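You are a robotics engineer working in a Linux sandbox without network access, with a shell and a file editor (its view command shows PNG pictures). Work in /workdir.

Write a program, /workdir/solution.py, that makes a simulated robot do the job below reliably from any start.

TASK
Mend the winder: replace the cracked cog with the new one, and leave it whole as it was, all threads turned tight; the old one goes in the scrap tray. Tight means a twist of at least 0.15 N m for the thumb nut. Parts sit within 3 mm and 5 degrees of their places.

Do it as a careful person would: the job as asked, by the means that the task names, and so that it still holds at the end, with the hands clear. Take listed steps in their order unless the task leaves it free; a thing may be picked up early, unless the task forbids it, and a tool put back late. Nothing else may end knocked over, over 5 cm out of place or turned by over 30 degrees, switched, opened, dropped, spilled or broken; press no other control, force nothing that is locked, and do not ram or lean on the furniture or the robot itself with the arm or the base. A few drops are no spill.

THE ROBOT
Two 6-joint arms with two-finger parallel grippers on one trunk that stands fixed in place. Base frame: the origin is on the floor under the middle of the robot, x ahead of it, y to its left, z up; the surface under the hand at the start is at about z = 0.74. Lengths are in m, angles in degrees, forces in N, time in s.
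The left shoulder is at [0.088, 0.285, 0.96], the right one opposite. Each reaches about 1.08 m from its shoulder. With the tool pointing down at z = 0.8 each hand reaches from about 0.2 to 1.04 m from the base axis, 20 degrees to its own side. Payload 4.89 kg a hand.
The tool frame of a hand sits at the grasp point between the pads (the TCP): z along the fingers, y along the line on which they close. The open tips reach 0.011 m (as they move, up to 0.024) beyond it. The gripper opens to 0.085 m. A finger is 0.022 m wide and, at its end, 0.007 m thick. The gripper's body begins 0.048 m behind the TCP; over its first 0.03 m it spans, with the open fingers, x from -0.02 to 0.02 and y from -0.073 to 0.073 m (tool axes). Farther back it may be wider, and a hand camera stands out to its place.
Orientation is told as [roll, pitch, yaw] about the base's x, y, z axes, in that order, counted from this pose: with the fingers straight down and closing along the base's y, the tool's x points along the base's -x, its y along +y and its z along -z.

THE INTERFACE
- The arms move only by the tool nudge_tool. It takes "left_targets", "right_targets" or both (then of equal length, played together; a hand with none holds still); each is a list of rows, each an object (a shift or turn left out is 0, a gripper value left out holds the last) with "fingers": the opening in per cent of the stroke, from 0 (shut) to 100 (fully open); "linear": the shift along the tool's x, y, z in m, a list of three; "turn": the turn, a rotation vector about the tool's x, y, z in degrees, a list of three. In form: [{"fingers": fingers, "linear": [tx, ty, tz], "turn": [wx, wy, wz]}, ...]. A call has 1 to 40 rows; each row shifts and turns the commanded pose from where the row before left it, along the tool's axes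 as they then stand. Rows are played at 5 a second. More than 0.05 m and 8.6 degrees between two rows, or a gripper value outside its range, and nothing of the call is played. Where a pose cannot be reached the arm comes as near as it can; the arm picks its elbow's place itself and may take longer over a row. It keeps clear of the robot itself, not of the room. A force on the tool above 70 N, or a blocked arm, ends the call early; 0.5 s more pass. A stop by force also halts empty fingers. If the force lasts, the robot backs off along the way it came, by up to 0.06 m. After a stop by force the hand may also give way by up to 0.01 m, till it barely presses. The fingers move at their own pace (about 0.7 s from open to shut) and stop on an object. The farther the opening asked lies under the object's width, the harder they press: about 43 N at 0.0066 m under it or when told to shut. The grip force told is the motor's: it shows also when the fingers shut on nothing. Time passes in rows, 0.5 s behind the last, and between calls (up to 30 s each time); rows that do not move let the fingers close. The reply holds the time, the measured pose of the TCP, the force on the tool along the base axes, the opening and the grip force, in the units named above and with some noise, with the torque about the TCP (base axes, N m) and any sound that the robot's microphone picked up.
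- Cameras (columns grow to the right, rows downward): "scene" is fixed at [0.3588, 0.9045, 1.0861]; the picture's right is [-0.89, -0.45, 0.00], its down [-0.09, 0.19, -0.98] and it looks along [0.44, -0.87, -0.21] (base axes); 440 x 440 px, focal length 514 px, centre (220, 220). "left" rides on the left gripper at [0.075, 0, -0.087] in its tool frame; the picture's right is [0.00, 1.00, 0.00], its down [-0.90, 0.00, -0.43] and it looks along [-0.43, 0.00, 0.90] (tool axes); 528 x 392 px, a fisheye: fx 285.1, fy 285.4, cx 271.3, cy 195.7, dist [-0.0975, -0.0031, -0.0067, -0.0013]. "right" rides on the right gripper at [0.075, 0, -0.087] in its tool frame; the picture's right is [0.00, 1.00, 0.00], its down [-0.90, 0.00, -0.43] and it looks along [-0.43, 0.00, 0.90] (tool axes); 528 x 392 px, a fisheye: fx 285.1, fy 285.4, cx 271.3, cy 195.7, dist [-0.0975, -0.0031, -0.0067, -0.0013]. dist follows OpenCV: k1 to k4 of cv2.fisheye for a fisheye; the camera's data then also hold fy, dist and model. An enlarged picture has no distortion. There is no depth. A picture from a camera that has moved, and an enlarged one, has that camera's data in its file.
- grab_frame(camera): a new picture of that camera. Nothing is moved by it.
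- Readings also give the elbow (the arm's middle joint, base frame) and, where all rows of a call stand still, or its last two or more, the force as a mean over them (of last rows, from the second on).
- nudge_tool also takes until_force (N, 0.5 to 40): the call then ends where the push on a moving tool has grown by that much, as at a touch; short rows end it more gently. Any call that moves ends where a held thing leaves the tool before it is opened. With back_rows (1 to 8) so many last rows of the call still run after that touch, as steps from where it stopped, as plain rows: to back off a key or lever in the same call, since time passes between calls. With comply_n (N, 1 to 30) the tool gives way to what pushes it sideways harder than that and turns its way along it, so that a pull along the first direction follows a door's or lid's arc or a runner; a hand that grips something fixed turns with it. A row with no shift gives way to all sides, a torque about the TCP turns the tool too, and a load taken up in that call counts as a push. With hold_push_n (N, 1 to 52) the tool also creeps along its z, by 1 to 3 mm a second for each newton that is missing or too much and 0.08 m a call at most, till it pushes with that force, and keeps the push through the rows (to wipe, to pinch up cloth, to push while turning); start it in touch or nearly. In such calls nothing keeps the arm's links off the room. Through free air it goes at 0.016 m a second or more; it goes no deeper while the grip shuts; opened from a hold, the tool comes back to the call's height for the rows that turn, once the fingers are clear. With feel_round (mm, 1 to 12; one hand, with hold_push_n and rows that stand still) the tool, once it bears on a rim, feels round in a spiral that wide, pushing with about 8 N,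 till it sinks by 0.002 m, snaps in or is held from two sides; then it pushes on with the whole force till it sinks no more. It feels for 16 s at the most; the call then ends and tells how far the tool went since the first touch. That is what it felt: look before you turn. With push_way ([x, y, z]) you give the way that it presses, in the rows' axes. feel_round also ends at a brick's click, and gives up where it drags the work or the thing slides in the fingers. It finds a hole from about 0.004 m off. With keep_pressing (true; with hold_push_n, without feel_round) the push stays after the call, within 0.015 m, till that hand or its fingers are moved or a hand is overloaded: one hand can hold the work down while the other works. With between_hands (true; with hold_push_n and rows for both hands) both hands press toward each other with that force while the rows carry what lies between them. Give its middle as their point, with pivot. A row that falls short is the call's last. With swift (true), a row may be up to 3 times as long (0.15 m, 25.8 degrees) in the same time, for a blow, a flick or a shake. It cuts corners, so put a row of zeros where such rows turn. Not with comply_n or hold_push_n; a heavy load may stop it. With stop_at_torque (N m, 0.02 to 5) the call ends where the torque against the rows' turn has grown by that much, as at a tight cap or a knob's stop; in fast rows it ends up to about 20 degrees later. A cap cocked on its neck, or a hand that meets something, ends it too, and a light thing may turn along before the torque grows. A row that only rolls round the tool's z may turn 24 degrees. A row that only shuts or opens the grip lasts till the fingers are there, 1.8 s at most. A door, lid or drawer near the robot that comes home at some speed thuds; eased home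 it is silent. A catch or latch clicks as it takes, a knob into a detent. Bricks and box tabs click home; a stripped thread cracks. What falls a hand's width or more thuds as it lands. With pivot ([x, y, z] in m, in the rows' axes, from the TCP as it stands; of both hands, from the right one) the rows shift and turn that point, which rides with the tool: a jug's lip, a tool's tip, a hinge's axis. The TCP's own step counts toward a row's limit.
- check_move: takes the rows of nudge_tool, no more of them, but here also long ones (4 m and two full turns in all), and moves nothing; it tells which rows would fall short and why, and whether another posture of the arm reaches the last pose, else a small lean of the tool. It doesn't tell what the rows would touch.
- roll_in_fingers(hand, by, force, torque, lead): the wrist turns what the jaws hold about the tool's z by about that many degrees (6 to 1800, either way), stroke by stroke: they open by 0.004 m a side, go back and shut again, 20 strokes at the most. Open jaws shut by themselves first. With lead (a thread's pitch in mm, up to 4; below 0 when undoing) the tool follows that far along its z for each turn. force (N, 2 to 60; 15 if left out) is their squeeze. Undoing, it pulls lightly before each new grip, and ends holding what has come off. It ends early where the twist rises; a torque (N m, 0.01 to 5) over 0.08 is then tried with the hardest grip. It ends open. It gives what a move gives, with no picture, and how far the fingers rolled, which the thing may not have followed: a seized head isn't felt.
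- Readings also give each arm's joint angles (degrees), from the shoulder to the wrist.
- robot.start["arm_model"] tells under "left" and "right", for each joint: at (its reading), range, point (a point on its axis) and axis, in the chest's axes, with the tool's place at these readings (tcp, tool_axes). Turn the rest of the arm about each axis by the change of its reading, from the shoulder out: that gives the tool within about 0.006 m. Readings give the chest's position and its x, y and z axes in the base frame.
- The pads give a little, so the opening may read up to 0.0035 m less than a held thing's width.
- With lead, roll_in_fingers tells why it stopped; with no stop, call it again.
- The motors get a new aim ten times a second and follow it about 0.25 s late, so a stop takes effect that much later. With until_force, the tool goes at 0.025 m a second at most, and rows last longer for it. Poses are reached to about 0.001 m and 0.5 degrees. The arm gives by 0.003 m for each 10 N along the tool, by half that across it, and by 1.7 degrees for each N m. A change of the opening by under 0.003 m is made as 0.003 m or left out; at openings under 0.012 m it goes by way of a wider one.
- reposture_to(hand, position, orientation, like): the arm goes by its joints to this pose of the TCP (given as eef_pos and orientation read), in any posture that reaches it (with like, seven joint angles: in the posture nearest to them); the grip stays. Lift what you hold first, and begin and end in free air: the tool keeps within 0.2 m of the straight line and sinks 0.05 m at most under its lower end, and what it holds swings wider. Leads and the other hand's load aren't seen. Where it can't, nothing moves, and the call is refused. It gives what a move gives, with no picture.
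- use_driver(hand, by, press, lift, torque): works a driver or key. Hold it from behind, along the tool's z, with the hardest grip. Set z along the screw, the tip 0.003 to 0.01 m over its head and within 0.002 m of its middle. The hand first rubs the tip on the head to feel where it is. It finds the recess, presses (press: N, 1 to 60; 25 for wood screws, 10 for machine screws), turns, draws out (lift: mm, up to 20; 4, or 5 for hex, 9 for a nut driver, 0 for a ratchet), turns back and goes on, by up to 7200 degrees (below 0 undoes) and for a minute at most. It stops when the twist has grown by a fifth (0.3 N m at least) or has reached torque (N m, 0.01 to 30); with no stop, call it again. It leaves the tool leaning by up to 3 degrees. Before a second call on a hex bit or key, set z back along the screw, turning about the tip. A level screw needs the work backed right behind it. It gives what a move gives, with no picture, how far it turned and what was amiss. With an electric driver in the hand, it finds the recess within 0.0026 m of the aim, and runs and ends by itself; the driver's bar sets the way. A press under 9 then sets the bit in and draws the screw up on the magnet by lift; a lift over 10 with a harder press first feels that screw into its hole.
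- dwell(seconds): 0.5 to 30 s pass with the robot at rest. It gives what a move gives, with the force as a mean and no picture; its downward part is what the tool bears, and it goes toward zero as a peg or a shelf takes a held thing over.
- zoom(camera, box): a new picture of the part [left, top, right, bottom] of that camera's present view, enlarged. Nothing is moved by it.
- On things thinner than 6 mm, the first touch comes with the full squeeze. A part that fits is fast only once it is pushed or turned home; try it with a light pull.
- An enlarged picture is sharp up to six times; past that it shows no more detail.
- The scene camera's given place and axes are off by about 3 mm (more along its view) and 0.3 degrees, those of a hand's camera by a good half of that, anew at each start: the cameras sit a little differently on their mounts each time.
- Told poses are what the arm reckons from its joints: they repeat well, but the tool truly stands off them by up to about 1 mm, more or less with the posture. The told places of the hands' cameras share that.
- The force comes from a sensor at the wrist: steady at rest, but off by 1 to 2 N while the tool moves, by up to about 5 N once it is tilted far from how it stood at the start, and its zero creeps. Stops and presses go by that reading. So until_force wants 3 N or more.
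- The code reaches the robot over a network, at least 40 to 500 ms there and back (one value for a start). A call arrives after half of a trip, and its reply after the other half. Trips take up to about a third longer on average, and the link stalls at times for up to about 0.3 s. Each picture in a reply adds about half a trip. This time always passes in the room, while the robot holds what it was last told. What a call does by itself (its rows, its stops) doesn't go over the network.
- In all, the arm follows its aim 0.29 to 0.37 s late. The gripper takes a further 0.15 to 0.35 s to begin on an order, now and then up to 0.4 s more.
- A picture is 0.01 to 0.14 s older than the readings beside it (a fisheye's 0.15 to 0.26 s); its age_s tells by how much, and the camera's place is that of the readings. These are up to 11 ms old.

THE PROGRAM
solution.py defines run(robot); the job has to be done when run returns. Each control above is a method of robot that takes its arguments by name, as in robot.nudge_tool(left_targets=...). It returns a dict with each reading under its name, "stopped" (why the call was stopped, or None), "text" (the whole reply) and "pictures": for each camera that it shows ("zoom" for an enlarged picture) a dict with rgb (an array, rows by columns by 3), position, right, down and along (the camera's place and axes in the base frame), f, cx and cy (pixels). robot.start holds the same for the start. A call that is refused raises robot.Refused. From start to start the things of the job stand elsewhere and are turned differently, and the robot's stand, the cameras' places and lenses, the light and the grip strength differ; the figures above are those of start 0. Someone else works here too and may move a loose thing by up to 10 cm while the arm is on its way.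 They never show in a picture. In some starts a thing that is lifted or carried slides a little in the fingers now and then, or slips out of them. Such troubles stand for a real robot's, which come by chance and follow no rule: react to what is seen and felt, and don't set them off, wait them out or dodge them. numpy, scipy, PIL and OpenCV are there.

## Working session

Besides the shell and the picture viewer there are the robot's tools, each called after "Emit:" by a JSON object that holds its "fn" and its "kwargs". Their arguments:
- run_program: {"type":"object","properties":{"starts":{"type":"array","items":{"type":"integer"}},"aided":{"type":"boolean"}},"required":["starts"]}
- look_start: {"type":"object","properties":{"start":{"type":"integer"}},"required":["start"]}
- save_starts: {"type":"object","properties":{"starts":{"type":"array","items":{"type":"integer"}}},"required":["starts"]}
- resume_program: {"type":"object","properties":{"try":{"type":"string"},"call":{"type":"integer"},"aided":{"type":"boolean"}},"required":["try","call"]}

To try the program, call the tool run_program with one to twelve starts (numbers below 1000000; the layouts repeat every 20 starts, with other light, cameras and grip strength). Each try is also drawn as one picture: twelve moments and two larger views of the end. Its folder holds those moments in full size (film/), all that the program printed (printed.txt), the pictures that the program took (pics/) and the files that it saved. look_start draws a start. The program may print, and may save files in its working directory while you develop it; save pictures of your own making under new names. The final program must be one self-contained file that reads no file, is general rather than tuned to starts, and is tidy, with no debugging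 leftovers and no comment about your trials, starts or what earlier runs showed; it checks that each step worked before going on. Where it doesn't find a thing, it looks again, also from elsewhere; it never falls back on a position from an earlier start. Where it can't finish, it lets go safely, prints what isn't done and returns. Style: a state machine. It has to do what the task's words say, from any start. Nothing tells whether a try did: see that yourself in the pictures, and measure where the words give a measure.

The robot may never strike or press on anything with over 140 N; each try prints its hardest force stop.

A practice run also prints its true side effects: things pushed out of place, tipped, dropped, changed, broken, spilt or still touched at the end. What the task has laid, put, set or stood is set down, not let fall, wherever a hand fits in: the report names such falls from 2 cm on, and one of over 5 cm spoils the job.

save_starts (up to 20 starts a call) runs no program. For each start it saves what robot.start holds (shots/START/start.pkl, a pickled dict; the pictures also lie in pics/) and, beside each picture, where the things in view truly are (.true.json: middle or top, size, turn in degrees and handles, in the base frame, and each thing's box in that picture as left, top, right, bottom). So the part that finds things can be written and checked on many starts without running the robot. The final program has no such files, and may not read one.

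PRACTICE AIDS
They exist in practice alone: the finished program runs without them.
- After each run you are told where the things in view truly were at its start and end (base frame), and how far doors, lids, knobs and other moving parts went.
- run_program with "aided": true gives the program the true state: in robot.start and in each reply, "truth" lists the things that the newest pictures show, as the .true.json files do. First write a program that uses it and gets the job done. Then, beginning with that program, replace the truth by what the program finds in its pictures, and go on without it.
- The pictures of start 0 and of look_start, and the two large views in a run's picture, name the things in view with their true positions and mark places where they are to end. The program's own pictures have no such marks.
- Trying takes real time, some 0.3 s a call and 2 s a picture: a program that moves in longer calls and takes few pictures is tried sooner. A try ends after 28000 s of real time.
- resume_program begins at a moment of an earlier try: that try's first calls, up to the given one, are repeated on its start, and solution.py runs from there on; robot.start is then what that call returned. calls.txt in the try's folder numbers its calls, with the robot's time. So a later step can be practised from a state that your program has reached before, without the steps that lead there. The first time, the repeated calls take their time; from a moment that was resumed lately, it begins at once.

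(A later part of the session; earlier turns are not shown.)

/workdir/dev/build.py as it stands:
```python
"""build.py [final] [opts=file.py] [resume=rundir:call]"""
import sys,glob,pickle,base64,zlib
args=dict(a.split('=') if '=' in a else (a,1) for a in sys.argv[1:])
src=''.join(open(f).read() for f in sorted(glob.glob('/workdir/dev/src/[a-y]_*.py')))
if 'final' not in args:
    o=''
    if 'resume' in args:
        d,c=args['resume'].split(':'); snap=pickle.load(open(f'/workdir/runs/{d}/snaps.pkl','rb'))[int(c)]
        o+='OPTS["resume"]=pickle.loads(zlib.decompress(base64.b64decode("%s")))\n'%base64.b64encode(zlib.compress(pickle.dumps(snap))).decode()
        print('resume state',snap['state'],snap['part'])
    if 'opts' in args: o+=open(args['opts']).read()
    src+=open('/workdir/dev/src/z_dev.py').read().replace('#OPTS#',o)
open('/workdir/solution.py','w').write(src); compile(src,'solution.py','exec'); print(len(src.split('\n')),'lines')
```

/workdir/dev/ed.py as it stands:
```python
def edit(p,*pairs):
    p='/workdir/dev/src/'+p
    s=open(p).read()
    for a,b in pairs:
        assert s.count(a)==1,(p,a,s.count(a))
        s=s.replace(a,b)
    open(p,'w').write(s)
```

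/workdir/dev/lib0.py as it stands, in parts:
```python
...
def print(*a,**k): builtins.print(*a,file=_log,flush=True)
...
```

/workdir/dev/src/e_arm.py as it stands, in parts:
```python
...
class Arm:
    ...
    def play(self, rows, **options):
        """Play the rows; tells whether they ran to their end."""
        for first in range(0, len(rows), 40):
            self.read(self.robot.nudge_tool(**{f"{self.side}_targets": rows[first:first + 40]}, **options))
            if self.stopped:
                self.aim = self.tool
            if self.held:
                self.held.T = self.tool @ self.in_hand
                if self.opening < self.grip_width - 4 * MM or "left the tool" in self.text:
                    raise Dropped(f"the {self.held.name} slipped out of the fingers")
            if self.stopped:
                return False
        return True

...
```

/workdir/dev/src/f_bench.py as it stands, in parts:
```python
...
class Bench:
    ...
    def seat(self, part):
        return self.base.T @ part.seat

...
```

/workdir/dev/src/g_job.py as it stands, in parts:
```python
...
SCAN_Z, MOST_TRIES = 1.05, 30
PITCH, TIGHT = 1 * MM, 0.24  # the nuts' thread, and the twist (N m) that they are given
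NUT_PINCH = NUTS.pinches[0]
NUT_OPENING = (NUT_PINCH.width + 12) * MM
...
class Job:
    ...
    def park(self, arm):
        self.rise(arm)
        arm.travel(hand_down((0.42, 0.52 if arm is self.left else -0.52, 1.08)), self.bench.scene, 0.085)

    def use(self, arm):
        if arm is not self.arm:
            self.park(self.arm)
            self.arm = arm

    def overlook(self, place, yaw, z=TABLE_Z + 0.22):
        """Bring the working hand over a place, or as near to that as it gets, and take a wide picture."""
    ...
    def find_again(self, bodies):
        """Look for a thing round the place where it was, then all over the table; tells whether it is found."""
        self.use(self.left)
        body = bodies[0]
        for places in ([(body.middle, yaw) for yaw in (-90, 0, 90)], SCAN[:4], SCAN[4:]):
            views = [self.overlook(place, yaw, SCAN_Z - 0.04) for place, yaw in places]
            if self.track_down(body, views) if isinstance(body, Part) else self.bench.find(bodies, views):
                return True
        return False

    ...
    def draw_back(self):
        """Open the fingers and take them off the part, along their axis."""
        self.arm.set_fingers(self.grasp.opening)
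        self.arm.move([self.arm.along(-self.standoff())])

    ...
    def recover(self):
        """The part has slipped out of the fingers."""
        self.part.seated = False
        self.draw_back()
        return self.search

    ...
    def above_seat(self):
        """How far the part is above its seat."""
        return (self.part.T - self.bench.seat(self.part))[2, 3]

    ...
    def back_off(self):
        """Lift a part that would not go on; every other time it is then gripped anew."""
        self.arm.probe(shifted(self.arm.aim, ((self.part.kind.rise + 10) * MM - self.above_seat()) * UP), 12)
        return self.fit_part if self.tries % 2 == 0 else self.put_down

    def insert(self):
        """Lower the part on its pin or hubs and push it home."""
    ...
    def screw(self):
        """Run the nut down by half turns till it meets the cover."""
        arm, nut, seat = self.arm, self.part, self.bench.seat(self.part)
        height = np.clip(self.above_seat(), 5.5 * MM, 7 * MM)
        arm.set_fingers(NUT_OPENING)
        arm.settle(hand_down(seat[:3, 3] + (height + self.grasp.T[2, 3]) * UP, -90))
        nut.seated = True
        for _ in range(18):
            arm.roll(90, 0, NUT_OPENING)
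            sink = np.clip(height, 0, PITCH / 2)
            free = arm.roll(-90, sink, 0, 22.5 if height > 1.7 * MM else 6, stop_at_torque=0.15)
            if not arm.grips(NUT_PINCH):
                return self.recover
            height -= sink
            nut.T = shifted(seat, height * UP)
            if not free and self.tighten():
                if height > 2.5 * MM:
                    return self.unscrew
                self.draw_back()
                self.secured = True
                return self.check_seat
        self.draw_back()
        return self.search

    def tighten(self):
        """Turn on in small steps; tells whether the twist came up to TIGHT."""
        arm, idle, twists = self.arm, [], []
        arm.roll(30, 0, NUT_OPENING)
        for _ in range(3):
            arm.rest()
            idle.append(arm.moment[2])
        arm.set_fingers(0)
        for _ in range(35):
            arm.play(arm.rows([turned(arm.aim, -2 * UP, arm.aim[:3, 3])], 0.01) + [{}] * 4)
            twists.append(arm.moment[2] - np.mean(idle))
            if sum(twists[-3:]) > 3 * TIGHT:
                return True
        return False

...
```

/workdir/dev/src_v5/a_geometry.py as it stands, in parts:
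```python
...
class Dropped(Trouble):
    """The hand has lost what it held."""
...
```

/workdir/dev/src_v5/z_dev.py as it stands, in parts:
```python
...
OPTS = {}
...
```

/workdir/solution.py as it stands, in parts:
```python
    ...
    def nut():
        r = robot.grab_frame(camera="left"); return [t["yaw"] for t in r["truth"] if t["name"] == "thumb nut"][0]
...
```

```bash
cd /workdir; cat > /tmp/e5.py <<'EOF'
import sys; sys.path.insert(0,'dev')
from ed import edit
edit('g_job.py',
('''PITCH, TIGHT = 1 * MM, 0.24  # the nuts' thread, and the twist (N m) that they are given
''','''PITCH = 1 * MM  # of the nuts' thread
TIGHT, TIGHT_ENOUGH = 0.24, 0.19  # N m: the twist for the nuts, and the least where a weak grip slips round them
'''),
('''        height = np.clip(self.above_seat(), 5.5 * MM, 7 * MM)
''','''        height, twist = np.clip(self.above_seat(), 5.5 * MM, 7 * MM), TIGHT
'''),
('''            if not free and self.tighten():
                if height > 2.5 * MM:
                    return self.unscrew
                self.draw_back()
                self.secured = True
                return self.check_seat
        self.draw_back()
        return self.search

    def tighten(self):
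        """Turn on in small steps; tells whether the twist came up to TIGHT."""
''','''            if free:
                continue
            if not self.tighten(twist):
                twist = max(twist - 0.025, TIGHT_ENOUGH)
            elif height > 2.5 * MM:
                print(f"The {nut.name} binds above its seat.")
                return self.unscrew
            else:
                print(f"The {nut.name} is tightened to {twist:.2f} N m.")
                self.draw_back()
                self.secured = True
                return self.check_seat
        self.draw_back()
        return self.search

    def tighten(self, twist):
        """Turn on in small steps; tells whether the nut took this twist."""
'''),
("sum(twists[-3:]) > 3 * TIGHT","sum(twists[-3:]) > 3 * twist"),
('''        """The part has slipped out of the fingers."""
''','''        """Take the hand away from a part that it has lost."""
        print(f"The {self.part.name} slipped out of the fingers.")
'''),
('''        self.use(self.left)
        body = bodies[0]
''','''        self.use(self.left)
        body = bodies[0]
        print(f"Looking for the {body.name} again.")
'''),
('''        """Lift a part that would not go on; every other time it is then gripped anew."""
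''','''        """Lift a part that would not go on; every other time it is then gripped anew."""
        print(f"The {self.part.name} did not go on.")
'''),
('''        self.park(self.arm)
        return None
''','''        self.park(self.arm)
        print("The winder is mended and the old cog is in the scrap tray.")
        return None
'''))
edit('e_arm.py',('''raise Dropped(f"the {self.held.name} slipped out of the fingers")''','''raise Dropped(f"the {self.held.name} was dropped")'''))
EOF
python3 /tmp/e5.py; python3 dev/build.py final; awk 'length>120{print FILENAME":"FNR}' solution.py; cp solution.py dev/final_v6.py
```

```text
1875 lines
```

Emit:
{"fn": "run_program", "kwargs": {"starts": [44,45,46,47,48,49,50,51,52,53,54,55]}}

```text
start 44: the program ran to its end; ended at 1215 s after 539 calls; force stops 0; side effects: none; picture: runs/029_start44/film.png
truly, at the start (base frame, m): large gear middle [0.75, 0.14, 0.785], turned -90.0 degrees; cog middle [0.681, -0.099, 0.761], turned -5.0 degrees; gear cover middle [0.75, 0.111, 0.78], turned -90.0 degrees; yarn core middle [0.75, 0.062, 0.841], turned -90.0 degrees; thumb nut middle [0.75, 0.217, 0.79], turned -90.0 degrees; thumb nut middle [0.75, 0.004, 0.79], turned -90.0 degrees; crank middle [0.75, 0.158, 0.819], turned -90.0 degrees; scrap top [0.652, -0.225, 0.744], turned -109.0 degrees; scrap tray middle [0.652, -0.225, 0.752], turned -109.0 degrees; winder base middle [0.753, 0.093, 0.811], turned -90.0 degrees
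truly, at the end (base frame, m): large gear middle [0.749, 0.14, 0.785], turned -90.0 degrees; gear cover middle [0.749, 0.11, 0.78], turned -90.0 degrees; yarn core middle [0.749, 0.061, 0.841], turned -90.0 degrees; thumb nut middle [0.749, 0.217, 0.79], turned 60.0 degrees; thumb nut middle [0.749, 0.004, 0.79], turned 45.0 degrees; crank middle [0.749, 0.158, 0.819], turned -90.0 degrees; cracked cog middle [0.651, -0.224, 0.765], turned -90.0 degrees; scrap top [0.652, -0.225, 0.744], turned -109.0 degrees
The right nut slipped out of the fingers.
Looking for the right nut again.
The right nut is tightened to 0.24 N m.
The left nut is tightened to 0.21 N m.
The winder is mended and the old cog is in the scrap tray.

start 45: the program ran to its end; ended at 1049 s after 524 calls; force stops 0; side effects: none; picture: runs/029_start45/film.png
truly, at the start (base frame, m): large gear middle [0.7, 0.29, 0.785], turned -90.0 degrees; cog middle [0.729, -0.019, 0.761], turned -164.0 degrees; gear cover middle [0.7, 0.26, 0.78], turned -90.0 degrees; yarn core middle [0.7, 0.212, 0.841], turned -90.0 degrees; thumb nut middle [0.7, 0.367, 0.79], turned -90.0 degrees; thumb nut middle [0.7, 0.154, 0.79], turned -90.0 degrees; crank middle [0.7, 0.307, 0.819], turned -90.0 degrees; cracked cog middle [0.7, 0.212, 0.785], turned -90.0 degrees; scrap top [0.598, 0.014, 0.744], turned -165.0 degrees; scrap tray middle [0.598, 0.014, 0.752], turned -165.0 degrees; winder base middle [0.703, 0.243, 0.811], turned -90.0 degrees; leaflet middle [0.895, 0.113, 0.873], turned -89.0 degrees
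truly, at the end (base frame, m): large gear middle [0.699, 0.29, 0.785], turned -90.0 degrees; cog middle [0.699, 0.211, 0.785], turned -166.0 degrees; gear cover middle [0.699, 0.26, 0.78], turned -90.0 degrees; yarn core middle [0.699, 0.212, 0.841], turned -85.0 degrees; thumb nut middle [0.699, 0.367, 0.79], turned 60.0 degrees; thumb nut middle [0.699, 0.154, 0.79], turned 51.0 degrees; crank middle [0.699, 0.307, 0.819], turned -90.0 degrees; cracked cog middle [0.597, 0.015, 0.765], turned -91.0 degrees; scrap top [0.598, 0.014, 0.744], turned -165.0 degrees
The cover slipped out of the fingers.
Looking for the cover again.
The right nut is tightened to 0.24 N m.
The left nut is tightened to 0.24 N m.
The winder is mended and the old cog is in the scrap tray.

start 46: the program ran to its end; ended at 1147 s after 523 calls; force stops 0; side effects: none; picture: runs/029_start46/film.png
truly, at the start (base frame, m): large gear middle [0.65, 0.14, 0.785], turned -90.0 degrees; cog middle [0.496, 0.054, 0.761], turned -61.0 degrees; gear cover middle [0.65, 0.11, 0.78], turned -90.0 degrees; yarn core middle [0.65, 0.062, 0.841], turned -90.0 degrees; thumb nut middle [0.65, 0.217, 0.79], turned -90.0 degrees; thumb nut middle [0.65, 0.004, 0.79], turned -90.0 degrees; crank middle [0.65, 0.157, 0.819], turned -90.0 degrees; scrap top [0.626, -0.198, 0.744], turned 147.0 degrees; scrap tray middle [0.626, -0.198, 0.752], turned 147.0 degrees; winder base middle [0.653, 0.093, 0.811], turned -90.0 degrees; leaflet middle [0.928, 0.113, 0.873], turned -89.0 degrees
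truly, at the end (base frame, m): large gear middle [0.65, 0.14, 0.785], turned -90.0 degrees; cog middle [0.649, 0.062, 0.785], turned -62.0 degrees; gear cover middle [0.649, 0.111, 0.78], turned -90.0 degrees; yarn core middle [0.649, 0.062, 0.841], turned -90.0 degrees; thumb nut middle [0.65, 0.217, 0.79], turned 54.0 degrees; thumb nut middle [0.649, 0.004, 0.79], turned 52.0 degrees; crank middle [0.65, 0.158, 0.819], turned -91.0 degrees; cracked cog middle [0.626, -0.196, 0.765], turned -91.0 degrees; scrap top [0.626, -0.198, 0.744], turned 147.0 degrees
The right nut is tightened to 0.21 N m.
The left nut is tightened to 0.21 N m.
The winder is mended and the old cog is in the scrap tray.

start 47: the program ran to its end; ended at 1736 s after 719 calls; force stops 0; side effects: none; picture: runs/029_start47/film.png
truly, at the start (base frame, m): large gear middle [0.7, 0.09, 0.785], turned -90.0 degrees; cog middle [0.6, -0.173, 0.761], turned -151.0 degrees; gear cover middle [0.7, 0.06, 0.78], turned -90.0 degrees; yarn core middle [0.7, 0.012, 0.841], turned -90.0 degrees; thumb nut middle [0.7, 0.167, 0.79], turned -90.0 degrees; thumb nut middle [0.7, -0.046, 0.79], turned -90.0 degrees; crank middle [0.7, 0.107, 0.819], turned -90.0 degrees; cracked cog middle [0.7, 0.012, 0.785], turned -90.0 degrees; scrap top [0.769, -0.297, 0.744], turned -90.0 degrees; scrap tray middle [0.769, -0.297, 0.752], turned -90.0 degrees; winder base middle [0.703, 0.043, 0.811], turned -90.0 degrees
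truly, at the end (base frame, m): large gear middle [0.699, 0.089, 0.785], turned -91.0 degrees; cog middle [0.699, 0.011, 0.785], turned -151.0 degrees; gear cover middle [0.699, 0.06, 0.78], turned -90.0 degrees; yarn core middle [0.7, 0.011, 0.841], turned -90.0 degrees; thumb nut middle [0.7, 0.167, 0.79], turned 50.0 degrees; thumb nut middle [0.699, -0.046, 0.79], turned 125.0 degrees; crank middle [0.7, 0.107, 0.819], turned -91.0 degrees; cracked cog middle [0.768, -0.296, 0.765], turned -90.0 degrees; scrap top [0.769, -0.297, 0.744], turned -90.0 degrees
Looking for the crank again.
The cover slipped out of the fingers.
Looking for the cover again.
The right nut slipped out of the fingers.
Looking for the right nut again.
The right nut slipped out of the fingers.
Looking for the right nut again.
The right nut slipped out of the fingers.
Looking for the right nut again.
The right nut slipped out of the fingers.
Looking for the right nut again.
The right nut is tightened to 0.24 N m.
The left nut is tightened to 0.24 N m.
The winder is mended and the old cog is in the scrap tray.

start 48: the program ran to its end; ended at 1025 s after 486 calls; force stops 0; side effects: none; picture: runs/029_start48/film.png
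truly, at the start (base frame, m): large gear middle [0.7, 0.19, 0.785], turned -90.0 degrees; cog middle [0.584, 0.103, 0.761], turned 145.0 degrees; gear cover middle [0.7, 0.16, 0.78], turned -90.0 degrees; yarn core middle [0.7, 0.112, 0.841], turned -90.0 degrees; thumb nut middle [0.7, 0.267, 0.79], turned -90.0 degrees; thumb nut middle [0.7, 0.054, 0.79], turned -90.0 degrees; crank middle [0.7, 0.207, 0.819], turned -90.0 degrees; scrap top [0.61, -0.097, 0.744], turned -64.0 degrees; scrap tray middle [0.61, -0.097, 0.752], turned -64.0 degrees; winder base middle [0.703, 0.143, 0.811], turned -90.0 degrees
truly, at the end (base frame, m): large gear middle [0.7, 0.19, 0.785], turned -90.0 degrees; gear cover middle [0.7, 0.16, 0.78], turned -90.0 degrees; yarn core middle [0.699, 0.111, 0.841], turned -90.0 degrees; thumb nut middle [0.7, 0.267, 0.79], turned 55.0 degrees; thumb nut middle [0.699, 0.054, 0.79], turned 51.0 degrees; crank middle [0.7, 0.207, 0.819], turned -91.0 degrees; cracked cog middle [0.61, -0.097, 0.765], turned -91.0 degrees; scrap top [0.61, -0.097, 0.744], turned -64.0 degrees
The right nut is tightened to 0.24 N m.
The left nut is tightened to 0.24 N m.
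The winder is mended and the old cog is in the scrap tray.

start 49: the program ran to its end; ended at 1177 s after 548 calls; force stops 0; side effects: none; picture: runs/029_start49/film.png
truly, at the start (base frame, m): large gear middle [0.8, 0.14, 0.785], turned -90.0 degrees; cog middle [0.813, -0.104, 0.761], turned 122.0 degrees; gear cover middle [0.8, 0.11, 0.78], turned -90.0 degrees; yarn core middle [0.8, 0.062, 0.841], turned -90.0 degrees; thumb nut middle [0.8, 0.217, 0.79], turned -90.0 degrees; thumb nut middle [0.8, 0.004, 0.79], turned -90.0 degrees; crank middle [0.8, 0.157, 0.819], turned -90.0 degrees; scrap top [0.752, -0.245, 0.744], turned -92.0 degrees; scrap tray middle [0.752, -0.245, 0.752], turned -92.0 degrees
truly, at the end (base frame, m): large gear middle [0.8, 0.14, 0.785], turned -90.0 degrees; gear cover middle [0.8, 0.11, 0.78], turned -90.0 degrees; yarn core middle [0.799, 0.061, 0.841], turned -89.0 degrees; thumb nut middle [0.8, 0.217, 0.79], turned 52.0 degrees; thumb nut middle [0.799, 0.004, 0.79], turned 57.0 degrees; crank middle [0.8, 0.157, 0.819], turned -90.0 degrees; cracked cog middle [0.751, -0.246, 0.765], turned -90.0 degrees; scrap top [0.752, -0.245, 0.744], turned -92.0 degrees
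Looking for the tray again.
The right nut is tightened to 0.24 N m.
The left nut is tightened to 0.24 N m.
The winder is mended and the old cog is in the scrap tray.

start 50: the program ran to its end; ended at 968 s after 484 calls; force stops 0; side effects: none; picture: runs/029_start50/film.png
truly, at the start (base frame, m): large gear middle [0.65, 0.24, 0.785], turned -90.0 degrees; cog middle [0.561, -0.034, 0.761], turned -178.0 degrees; gear cover middle [0.65, 0.21, 0.78], turned -90.0 degrees; yarn core middle [0.65, 0.162, 0.841], turned -90.0 degrees; thumb nut middle [0.65, 0.317, 0.79], turned -90.0 degrees; thumb nut middle [0.65, 0.104, 0.79], turned -90.0 degrees; crank middle [0.65, 0.257, 0.819], turned -90.0 degrees; cracked cog middle [0.65, 0.162, 0.785], turned -90.0 degrees; scrap top [0.731, -0.074, 0.744], turned 122.0 degrees; winder base middle [0.653, 0.193, 0.811], turned -90.0 degrees; scrap tray middle [0.731, -0.074, 0.752], turned 122.0 degrees
truly, at the end (base frame, m): large gear middle [0.649, 0.239, 0.785], turned -90.0 degrees; cog middle [0.649, 0.161, 0.785], turned -180.0 degrees; gear cover middle [0.649, 0.209, 0.78], turned -90.0 degrees; yarn core middle [0.649, 0.162, 0.841], turned -91.0 degrees; thumb nut middle [0.649, 0.316, 0.79], turned 55.0 degrees; thumb nut middle [0.649, 0.103, 0.79], turned 63.0 degrees; crank middle [0.649, 0.257, 0.819], turned -90.0 degrees; cracked cog middle [0.73, -0.075, 0.765], turned -90.0 degrees; scrap top [0.731, -0.074, 0.744], turned 122.0 degrees
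The right nut is tightened to 0.24 N m.
The left nut is tightened to 0.24 N m.
The winder is mended and the old cog is in the scrap tray.

start 51: the program ran to its end; ended at 1087 s after 544 calls; force stops 0; side effects: none; picture: runs/029_start51/film.png
truly, at the start (base frame, m): large gear middle [0.75, 0.14, 0.785], turned -90.0 degrees; cog middle [0.63, -0.111, 0.761], turned 146.0 degrees; gear cover middle [0.75, 0.11, 0.78], turned -90.0 degrees; yarn core middle [0.75, 0.062, 0.841], turned -90.0 degrees; thumb nut middle [0.75, 0.217, 0.79], turned -90.0 degrees; thumb nut middle [0.75, 0.004, 0.79], turned -90.0 degrees; crank middle [0.75, 0.157, 0.819], turned -90.0 degrees; scrap top [0.8, -0.163, 0.744], turned 179.0 degrees; scrap tray middle [0.8, -0.163, 0.752], turned 179.0 degrees; winder base middle [0.753, 0.093, 0.811], turned -90.0 degrees
truly, at the end (base frame, m): large gear middle [0.748, 0.14, 0.785], turned -90.0 degrees; gear cover middle [0.748, 0.111, 0.78], turned -90.0 degrees; yarn core middle [0.748, 0.062, 0.841], turned -90.0 degrees; thumb nut middle [0.749, 0.217, 0.79], turned -9.0 degrees; thumb nut middle [0.748, 0.004, 0.79], turned 61.0 degrees; crank middle [0.748, 0.157, 0.819], turned -90.0 degrees; cracked cog middle [0.798, -0.164, 0.765], turned -90.0 degrees; scrap top [0.8, -0.163, 0.744], turned 179.0 degrees
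The right nut is tightened to 0.24 N m.
The left nut slipped out of the fingers.
Looking for the left nut again.
The left nut is tightened to 0.24 N m.
The winder is mended and the old cog is in the scrap tray.

start 52: the program ran to its end; ended at 1249 s after 546 calls; force stops 0; side effects: none; picture: runs/029_start52/film.png
truly, at the start (base frame, m): large gear middle [0.75, 0.14, 0.785], turned -90.0 degrees; cog middle [0.641, -0.177, 0.761], turned -18.0 degrees; gear cover middle [0.75, 0.11, 0.78], turned -90.0 degrees; yarn core middle [0.75, 0.062, 0.841], turned -90.0 degrees; thumb nut middle [0.75, 0.217, 0.79], turned -90.0 degrees; thumb nut middle [0.75, 0.004, 0.79], turned -90.0 degrees; crank middle [0.75, 0.157, 0.819], turned -90.0 degrees; cracked cog middle [0.75, 0.062, 0.785], turned -90.0 degrees; scrap top [0.747, -0.18, 0.744], turned 1.0 degrees; scrap tray middle [0.747, -0.18, 0.752], turned 1.0 degrees; winder base middle [0.753, 0.093, 0.811], turned -90.0 degrees
truly, at the end (base frame, m): large gear middle [0.75, 0.14, 0.785], turned -90.0 degrees; cog middle [0.749, 0.061, 0.785], turned -17.0 degrees; gear cover middle [0.749, 0.11, 0.78], turned -90.0 degrees; yarn core middle [0.749, 0.061, 0.841], turned -96.0 degrees; thumb nut middle [0.749, 0.216, 0.79], turned 66.0 degrees; thumb nut middle [0.749, 0.003, 0.79], turned -115.0 degrees; crank middle [0.75, 0.157, 0.819], turned -90.0 degrees; cracked cog middle [0.746, -0.18, 0.765], turned -90.0 degrees; scrap top [0.747, -0.18, 0.744], turned 1.0 degrees
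The crank slipped out of the fingers.
Looking for the crank again.
The right nut is tightened to 0.24 N m.
The left nut is tightened to 0.24 N m.
The winder is mended and the old cog is in the scrap tray.

start 53: the program ran to its end; ended at 1118 s after 549 calls; force stops 0; side effects: none; picture: runs/029_start53/film.png
truly, at the start (base frame, m): large gear middle [0.65, 0.14, 0.785], turned -90.0 degrees; cog middle [0.679, -0.156, 0.761], turned 171.0 degrees; gear cover middle [0.65, 0.111, 0.78], turned -90.0 degrees; yarn core middle [0.65, 0.062, 0.841], turned -90.0 degrees; thumb nut middle [0.65, 0.217, 0.79], turned -90.0 degrees; thumb nut middle [0.65, 0.004, 0.79], turned -90.0 degrees; crank middle [0.65, 0.158, 0.819], turned -90.0 degrees; cracked cog middle [0.65, 0.062, 0.785], turned -90.0 degrees; scrap top [0.554, -0.209, 0.744], turned -41.0 degrees; scrap tray middle [0.554, -0.209, 0.752], turned -41.0 degrees; winder base middle [0.653, 0.093, 0.811], turned -90.0 degrees
truly, at the end (base frame, m): large gear middle [0.65, 0.14, 0.785], turned -91.0 degrees; cog middle [0.648, 0.061, 0.785], turned 164.0 degrees; gear cover middle [0.649, 0.11, 0.78], turned -91.0 degrees; yarn core middle [0.649, 0.061, 0.841], turned -90.0 degrees; thumb nut middle [0.65, 0.217, 0.79], turned 58.0 degrees; thumb nut middle [0.648, 0.004, 0.79], turned 41.0 degrees; crank middle [0.65, 0.157, 0.819], turned -91.0 degrees; cracked cog middle [0.555, -0.208, 0.765], turned -91.0 degrees; scrap top [0.554, -0.209, 0.744], turned -41.0 degrees
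Looking for the right nut again.
The right nut is tightened to 0.21 N m.
The left nut is tightened to 0.24 N m.
The winder is mended and the old cog is in the scrap tray.

start 54: the program ran to its end; ended at 1272 s after 788 calls; force stops 0; side effects: none; picture: runs/029_start54/film.png
truly, at the start (base frame, m): large gear middle [0.75, 0.29, 0.785], turned -90.0 degrees; cog middle [0.689, -0.098, 0.761], turned 41.0 degrees; gear cover middle [0.75, 0.26, 0.78], turned -90.0 degrees; yarn core middle [0.75, 0.212, 0.841], turned -90.0 degrees; thumb nut middle [0.75, 0.367, 0.79], turned -90.0 degrees; thumb nut middle [0.75, 0.154, 0.79], turned -90.0 degrees; crank middle [0.75, 0.307, 0.819], turned -90.0 degrees; cracked cog middle [0.75, 0.212, 0.785], turned -90.0 degrees; scrap top [0.91, -0.114, 0.744], turned -78.0 degrees; winder base middle [0.753, 0.243, 0.811], turned -90.0 degrees
truly, at the end (base frame, m): large gear middle [0.75, 0.29, 0.785], turned -90.0 degrees; cog middle [0.689, -0.098, 0.761], turned 41.0 degrees; gear cover middle [0.752, 0.547, 0.744], turned -90.0 degrees; yarn core middle [0.567, 0.258, 0.787], turned -90.0 degrees; thumb nut middle [0.631, 0.397, 0.745], turned 94.0 degrees; thumb nut middle [0.629, 0.127, 0.745], turned 94.0 degrees; crank middle [0.63, 0.308, 0.764], turned -90.0 degrees; cracked cog middle [0.746, 0.064, 0.761], turned -86.0 degrees; scrap top [0.91, -0.114, 0.744], turned -78.0 degrees
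Looking for the core again.
Stopped, because the tries to scrap the old cog did not work. Not done: scrap the old cog, fit the new cog, fit the cover, fit the right nut, fit the left nut, fit the core, fit the crank.

start 55: the program ran to its end; ended at 1081 s after 480 calls; force stops 0; side effects: none; picture: runs/029_start55/film.png
truly, at the start (base frame, m): large gear middle [0.65, 0.09, 0.785], turned -90.0 degrees; cog middle [0.628, -0.148, 0.761], turned -66.0 degrees; gear cover middle [0.65, 0.06, 0.78], turned -90.0 degrees; yarn core middle [0.65, 0.012, 0.841], turned -90.0 degrees; thumb nut middle [0.65, 0.167, 0.79], turned -90.0 degrees; thumb nut middle [0.65, -0.046, 0.79], turned -90.0 degrees; crank middle [0.65, 0.107, 0.819], turned -90.0 degrees; scrap top [0.739, -0.323, 0.744], turned -96.0 degrees; scrap tray middle [0.739, -0.323, 0.752], turned -96.0 degrees; leaflet middle [0.909, -0.015, 0.873], turned -82.0 degrees; winder base middle [0.653, 0.043, 0.811], turned -90.0 degrees
truly, at the end (base frame, m): large gear middle [0.649, 0.09, 0.785], turned -90.0 degrees; cog middle [0.648, 0.011, 0.785], turned -60.0 degrees; gear cover middle [0.649, 0.06, 0.78], turned -90.0 degrees; yarn core middle [0.649, 0.011, 0.841], turned -90.0 degrees; thumb nut middle [0.649, 0.166, 0.79], turned 65.0 degrees; thumb nut middle [0.649, -0.047, 0.79], turned 61.0 degrees; crank middle [0.649, 0.107, 0.819], turned -89.0 degrees; cracked cog middle [0.737, -0.322, 0.765], turned -89.0 degrees; scrap top [0.739, -0.323, 0.744], turned -96.0 degrees
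The right nut is tightened to 0.24 N m.
The left nut is tightened to 0.24 N m.
The winder is mended and the old cog is in the scrap tray.
```

View /workdir/runs/029_start54/film.png

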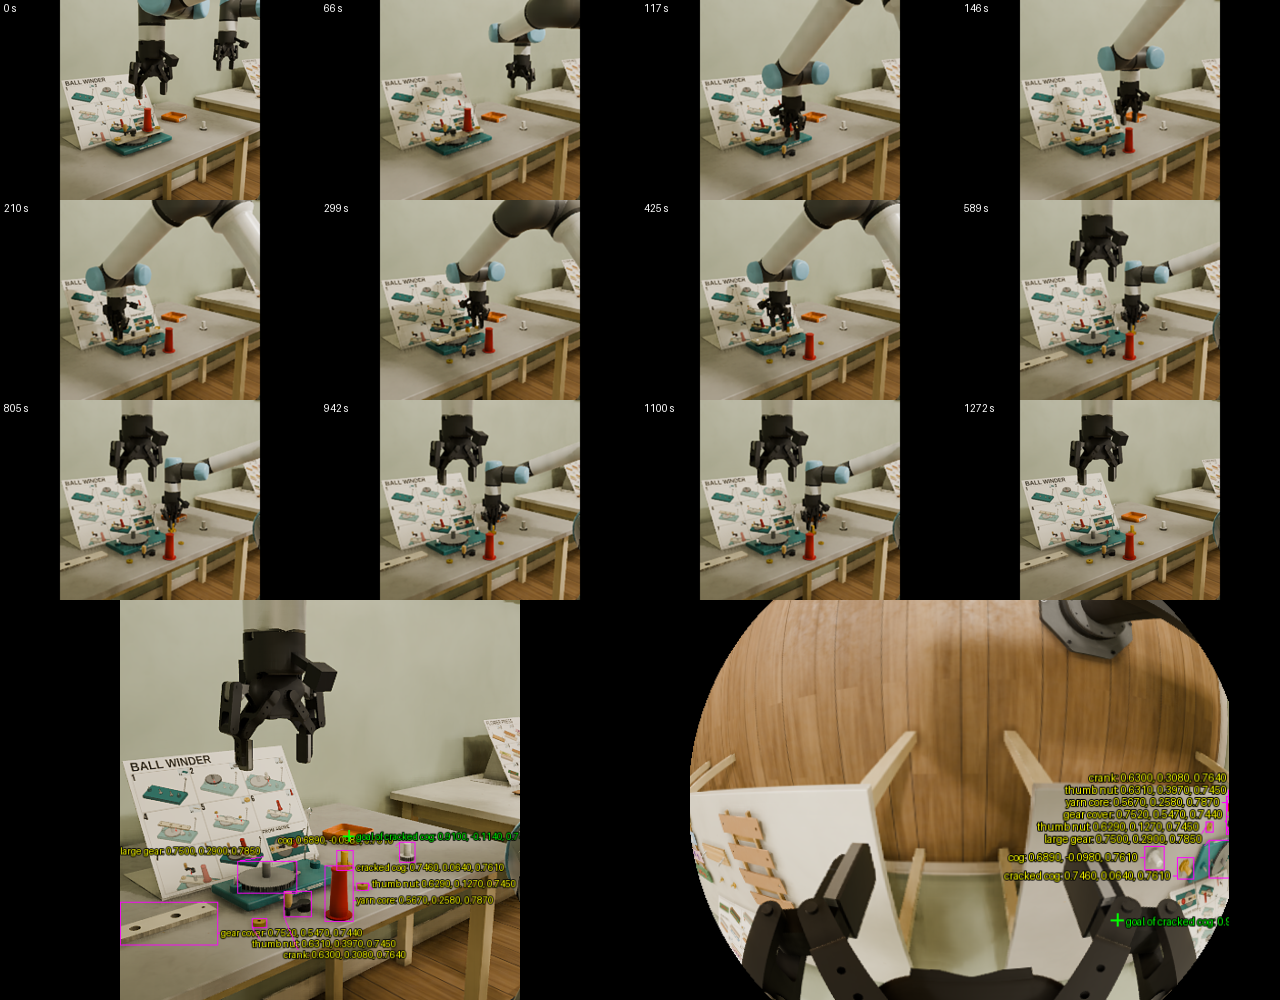

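```bash
cd /workdir; cat > dev/seq.py <<'EOF'
import sys,numpy as np
L=[l.split() for l in open(f'runs/{sys.argv[1]}/calls.txt')]
t=np.array([0]+[float(l[1]) for l in L]); d=np.diff(t); a,b=int(sys.argv[2]),int(sys.argv[3]); n=0; out=[]
for x,l in zip(d,L):
    pic=l[3] in('grab_frame','zoom'); n+=pic
    if a<=int(l[0])<=b: out.append((f'{l[3][0].upper()}{l[0]}' if pic else f'{x:.1f}'))
print(' '.join(out))
EOF
python3 dev/seq.py 029_start54 200 330; ls runs/029_start54/pics | sed -n '100,150p' | tr '\n' ' '
```

```text
G200 3.3 Z202 G203 1.8 1.1 1.1 1.2 1.9 1.2 1.5 3.2 4.2 Z213 1.7 2.5 1.3 1.4 Z218 2.7 5.6 5.4 G222 Z223 3.6 Z225 1.6 1.1 1.1 1.2 2.1 1.1 1.3 1.3 1.1 1.6 1.5 2.2 Z238 1.7 2.5 1.8 1.3 Z243 2.8 G245 3.5 Z247 1.5 1.1 1.2 1.1 2.1 1.2 1.1 1.1 1.2 1.5 1.6 2.0 Z260 1.5 2.5 1.3 1.4 Z265 2.7 G267 Z268 3.5 Z270 1.4 1.1 2.0 1.1 1.3 1.6 2.1 Z278 1.6 2.3 1.3 1.3 Z283 2.6 G285 Z286 3.4 Z288 1.4 2.0 1.1 1.3 1.6 1.8 Z295 1.6 2.5 1.4 1.3 Z300 2.8 G302 3.2 Z304 1.5 1.2 1.1 1.2 1.9 1.1 1.6 1.5 2.1 Z314 1.6 2.4 1.4 1.3 Z319 2.6 G321 Z322 3.7 Z324 1.5 2.1 1.2 1.3 1.5 2.1
213_zoom.png 215_left.json 215_left.png 216_zoom.json 216_zoom.png 219_zoom.json 219_zoom.png 220_left.json 220_left.png 227_zoom.json 227_zoom.png 233_zoom.json 233_zoom.png 235_left.json 235_left.png 237_zoom.json 237_zoom.png 238_left.json 238_left.png 249_zoom.json 249_zoom.png 254_zoom.json 254_zoom.png 258_right.json 258_right.png 259_zoom.json 259_zoom.png 261_zoom.json 261_zoom.png 275_zoom.json 275_zoom.png 280_zoom.json 280_zoom.png 282_right.json 282_right.png 285_zoom.json 285_zoom.png 298_zoom.json 298_zoom.png 303_zoom.json 303_zoom.png 305_right.json 305_right.png 306_zoom.json 306_zoom.png 309_zoom.json 309_zoom.png 317_zoom.json 317_zoom.png 322_zoom.json 322_zoom.png 
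```

```bash
cd /workdir; cat > /tmp/o_s.py <<'EOF'
def _hook(j,name):
    if j.task=="scrap" and j.tries>5: return "stop"
OPTS["hook"]=_hook
EOF
python3 dev/build.py opts=/tmp/o_s.py; python3 dev/seq.py 029_start47 330 620
```

```text
1991 lines
G330 4.2 Z332 1.8 1.8 1.4 2.5 1.8 3.2 1.8 1.6 6.1 G342 4.1 G344 4.1 G346 12.3 G348 Z349 4.1 G351 Z352 4.0 G354 Z355 17.4 G357 8.5 Z359 1.8 1.4 1.5 1.4 2.0 1.4 1.5 1.4 1.8 1.5 1.8 1.6 5.9 G373 4.0 G375 4.1 G377 11.2 G379 Z380 4.1 G382 Z383 4.1 G385 Z386 18.9 G388 Z389 11.9 Z391 1.8 1.4 1.9 1.4 2.4 1.9 3.8 Z399 1.8 2.7 1.6 1.6 Z404 5.1 G406 4.3 Z408 1.8 1.4 1.4 1.4 1.9 1.4 1.4 1.4 1.5 2.4 1.8 6.6 Z421 1.8 2.5 1.6 1.7 Z426 3.5 G428 4.1 Z430 1.8 1.5 1.4 1.4 2.0 1.5 2.2 1.8 4.5 Z440 2.0 2.3 1.6 1.6 Z445 4.3 G447 4.3 Z449 1.8 1.4 1.5 1.4 1.8 1.4 1.5 1.4 1.4 1.6 1.8 2.3 1.8 1.6 6.1 G465 4.0 G467 4.1 G469 12.7 G471 Z472 4.1 G474 Z475 4.1 G477 Z478 9.6 G480 4.3 Z482 1.9 1.4 1.8 1.4 1.8 1.9 2.4 1.8 1.6 6.1 G493 4.0 G495 4.1 G497 11.4 G499 Z500 4.1 G502 Z503 4.1 G505 Z506 10.5 G508 4.3 Z510 1.8 1.8 1.5 1.8 1.8 3.4 G517 Z518 2.2 1.4 2.2 5.9 2.2 1.2 1.8 1.5 2.8 3.4 3.6 3.5 3.6 3.2 3.7 3.4 3.7 3.5 3.9 3.4 3.9 3.4 3.6 3.2 3.7 7.6 3.8 7.7 3.6 7.6 3.8 2.4 2.0 1.6 1.6 1.7 1.6 2.0 2.0 2.1 2.1 2.0 2.0 2.0 2.1 2.0 2.0 2.1 1.6 G568 Z569 4.5 G571 4.0 Z573 1.9 1.4 1.4 1.8 1.4 2.5 1.8 3.8 G582 Z583 2.1 1.4 1.5 1.4 2.3 5.8 2.3 1.2 1.6 1.4 1.4 1.5 1.4 2.8 3.3 3.7 3.2 3.3 3.4 3.7 3.2 3.6 3.5 3.7 3.2 3.6 3.6 3.6 3.2 3.7 7.8 3.6 7.7 3.6 7.6 3.7 2.4
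```

Emit:
{"fn": "run_program", "kwargs": {"starts": [54,47], "aided": true}}

```text
start 54: the program ran to its end; ended at 538 s after 280 calls; force stops 0; side effects: none; picture: runs/030_start54/film.png
truly, at the start (base frame, m): large gear middle [0.75, 0.29, 0.785], turned -90.0 degrees; cog middle [0.689, -0.098, 0.761], turned 41.0 degrees; gear cover middle [0.75, 0.26, 0.78], turned -90.0 degrees; yarn core middle [0.75, 0.212, 0.841], turned -90.0 degrees; thumb nut middle [0.75, 0.367, 0.79], turned -90.0 degrees; thumb nut middle [0.75, 0.154, 0.79], turned -90.0 degrees; crank middle [0.75, 0.307, 0.819], turned -90.0 degrees; cracked cog middle [0.75, 0.212, 0.785], turned -90.0 degrees; scrap top [0.91, -0.114, 0.744], turned -78.0 degrees; winder base middle [0.753, 0.243, 0.811], turned -90.0 degrees
truly, at the end (base frame, m): large gear middle [0.749, 0.29, 0.785], turned -90.0 degrees; cog middle [0.689, -0.098, 0.761], turned 41.0 degrees; gear cover middle [0.751, 0.546, 0.744], turned -91.0 degrees; yarn core middle [0.615, 0.215, 0.787], turned -90.0 degrees; thumb nut middle [0.63, 0.397, 0.745], turned 95.0 degrees; thumb nut middle [0.629, 0.127, 0.745], turned 94.0 degrees; crank middle [0.629, 0.308, 0.764], turned -90.0 degrees; cracked cog middle [0.746, 0.064, 0.761], turned -90.0 degrees; scrap top [0.91, -0.114, 0.744], turned -78.0 degrees; winder base middle [0.753, 0.243, 0.811], turned -90.0 degrees; scrap tray middle [0.91, -0.114, 0.752], turned -78.0 degrees; leaflet middle [0.941, 0.265, 0.873], turned -91.0 degrees

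start 47: the program ran to its end; ended at 1413 s after 603 calls; force stops 0; side effects: none; picture: runs/030_start47/film.png
truly, at the start (base frame, m): large gear middle [0.7, 0.09, 0.785], turned -90.0 degrees; cog middle [0.6, -0.173, 0.761], turned -151.0 degrees; gear cover middle [0.7, 0.06, 0.78], turned -90.0 degrees; yarn core middle [0.7, 0.012, 0.841], turned -90.0 degrees; thumb nut middle [0.7, 0.167, 0.79], turned -90.0 degrees; thumb nut middle [0.7, -0.046, 0.79], turned -90.0 degrees; crank middle [0.7, 0.107, 0.819], turned -90.0 degrees; cracked cog middle [0.7, 0.012, 0.785], turned -90.0 degrees; scrap top [0.769, -0.297, 0.744], turned -90.0 degrees; scrap tray middle [0.769, -0.297, 0.752], turned -90.0 degrees; winder base middle [0.703, 0.043, 0.811], turned -90.0 degrees
truly, at the end (base frame, m): large gear middle [0.7, 0.089, 0.785], turned -89.0 degrees; cog middle [0.699, 0.011, 0.785], turned -151.0 degrees; gear cover middle [0.7, 0.06, 0.78], turned -91.0 degrees; yarn core middle [0.7, 0.011, 0.841], turned -90.0 degrees; thumb nut middle [0.7, 0.166, 0.79], turned 42.0 degrees; thumb nut middle [0.699, -0.047, 0.79], turned 66.0 degrees; crank middle [0.7, 0.107, 0.819], turned -90.0 degrees; cracked cog middle [0.768, -0.297, 0.765], turned -91.0 degrees; scrap top [0.769, -0.297, 0.744], turned -90.0 degrees
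Looking for the new cog again.
The cover slipped out of the fingers.
Looking for the cover again.
The right nut is tightened to 0.24 N m.
The left nut slipped out of the fingers.
Looking for the left nut again.
The left nut is tightened to 0.24 N m.
The winder is mended and the old cog is in the scrap tray.
```

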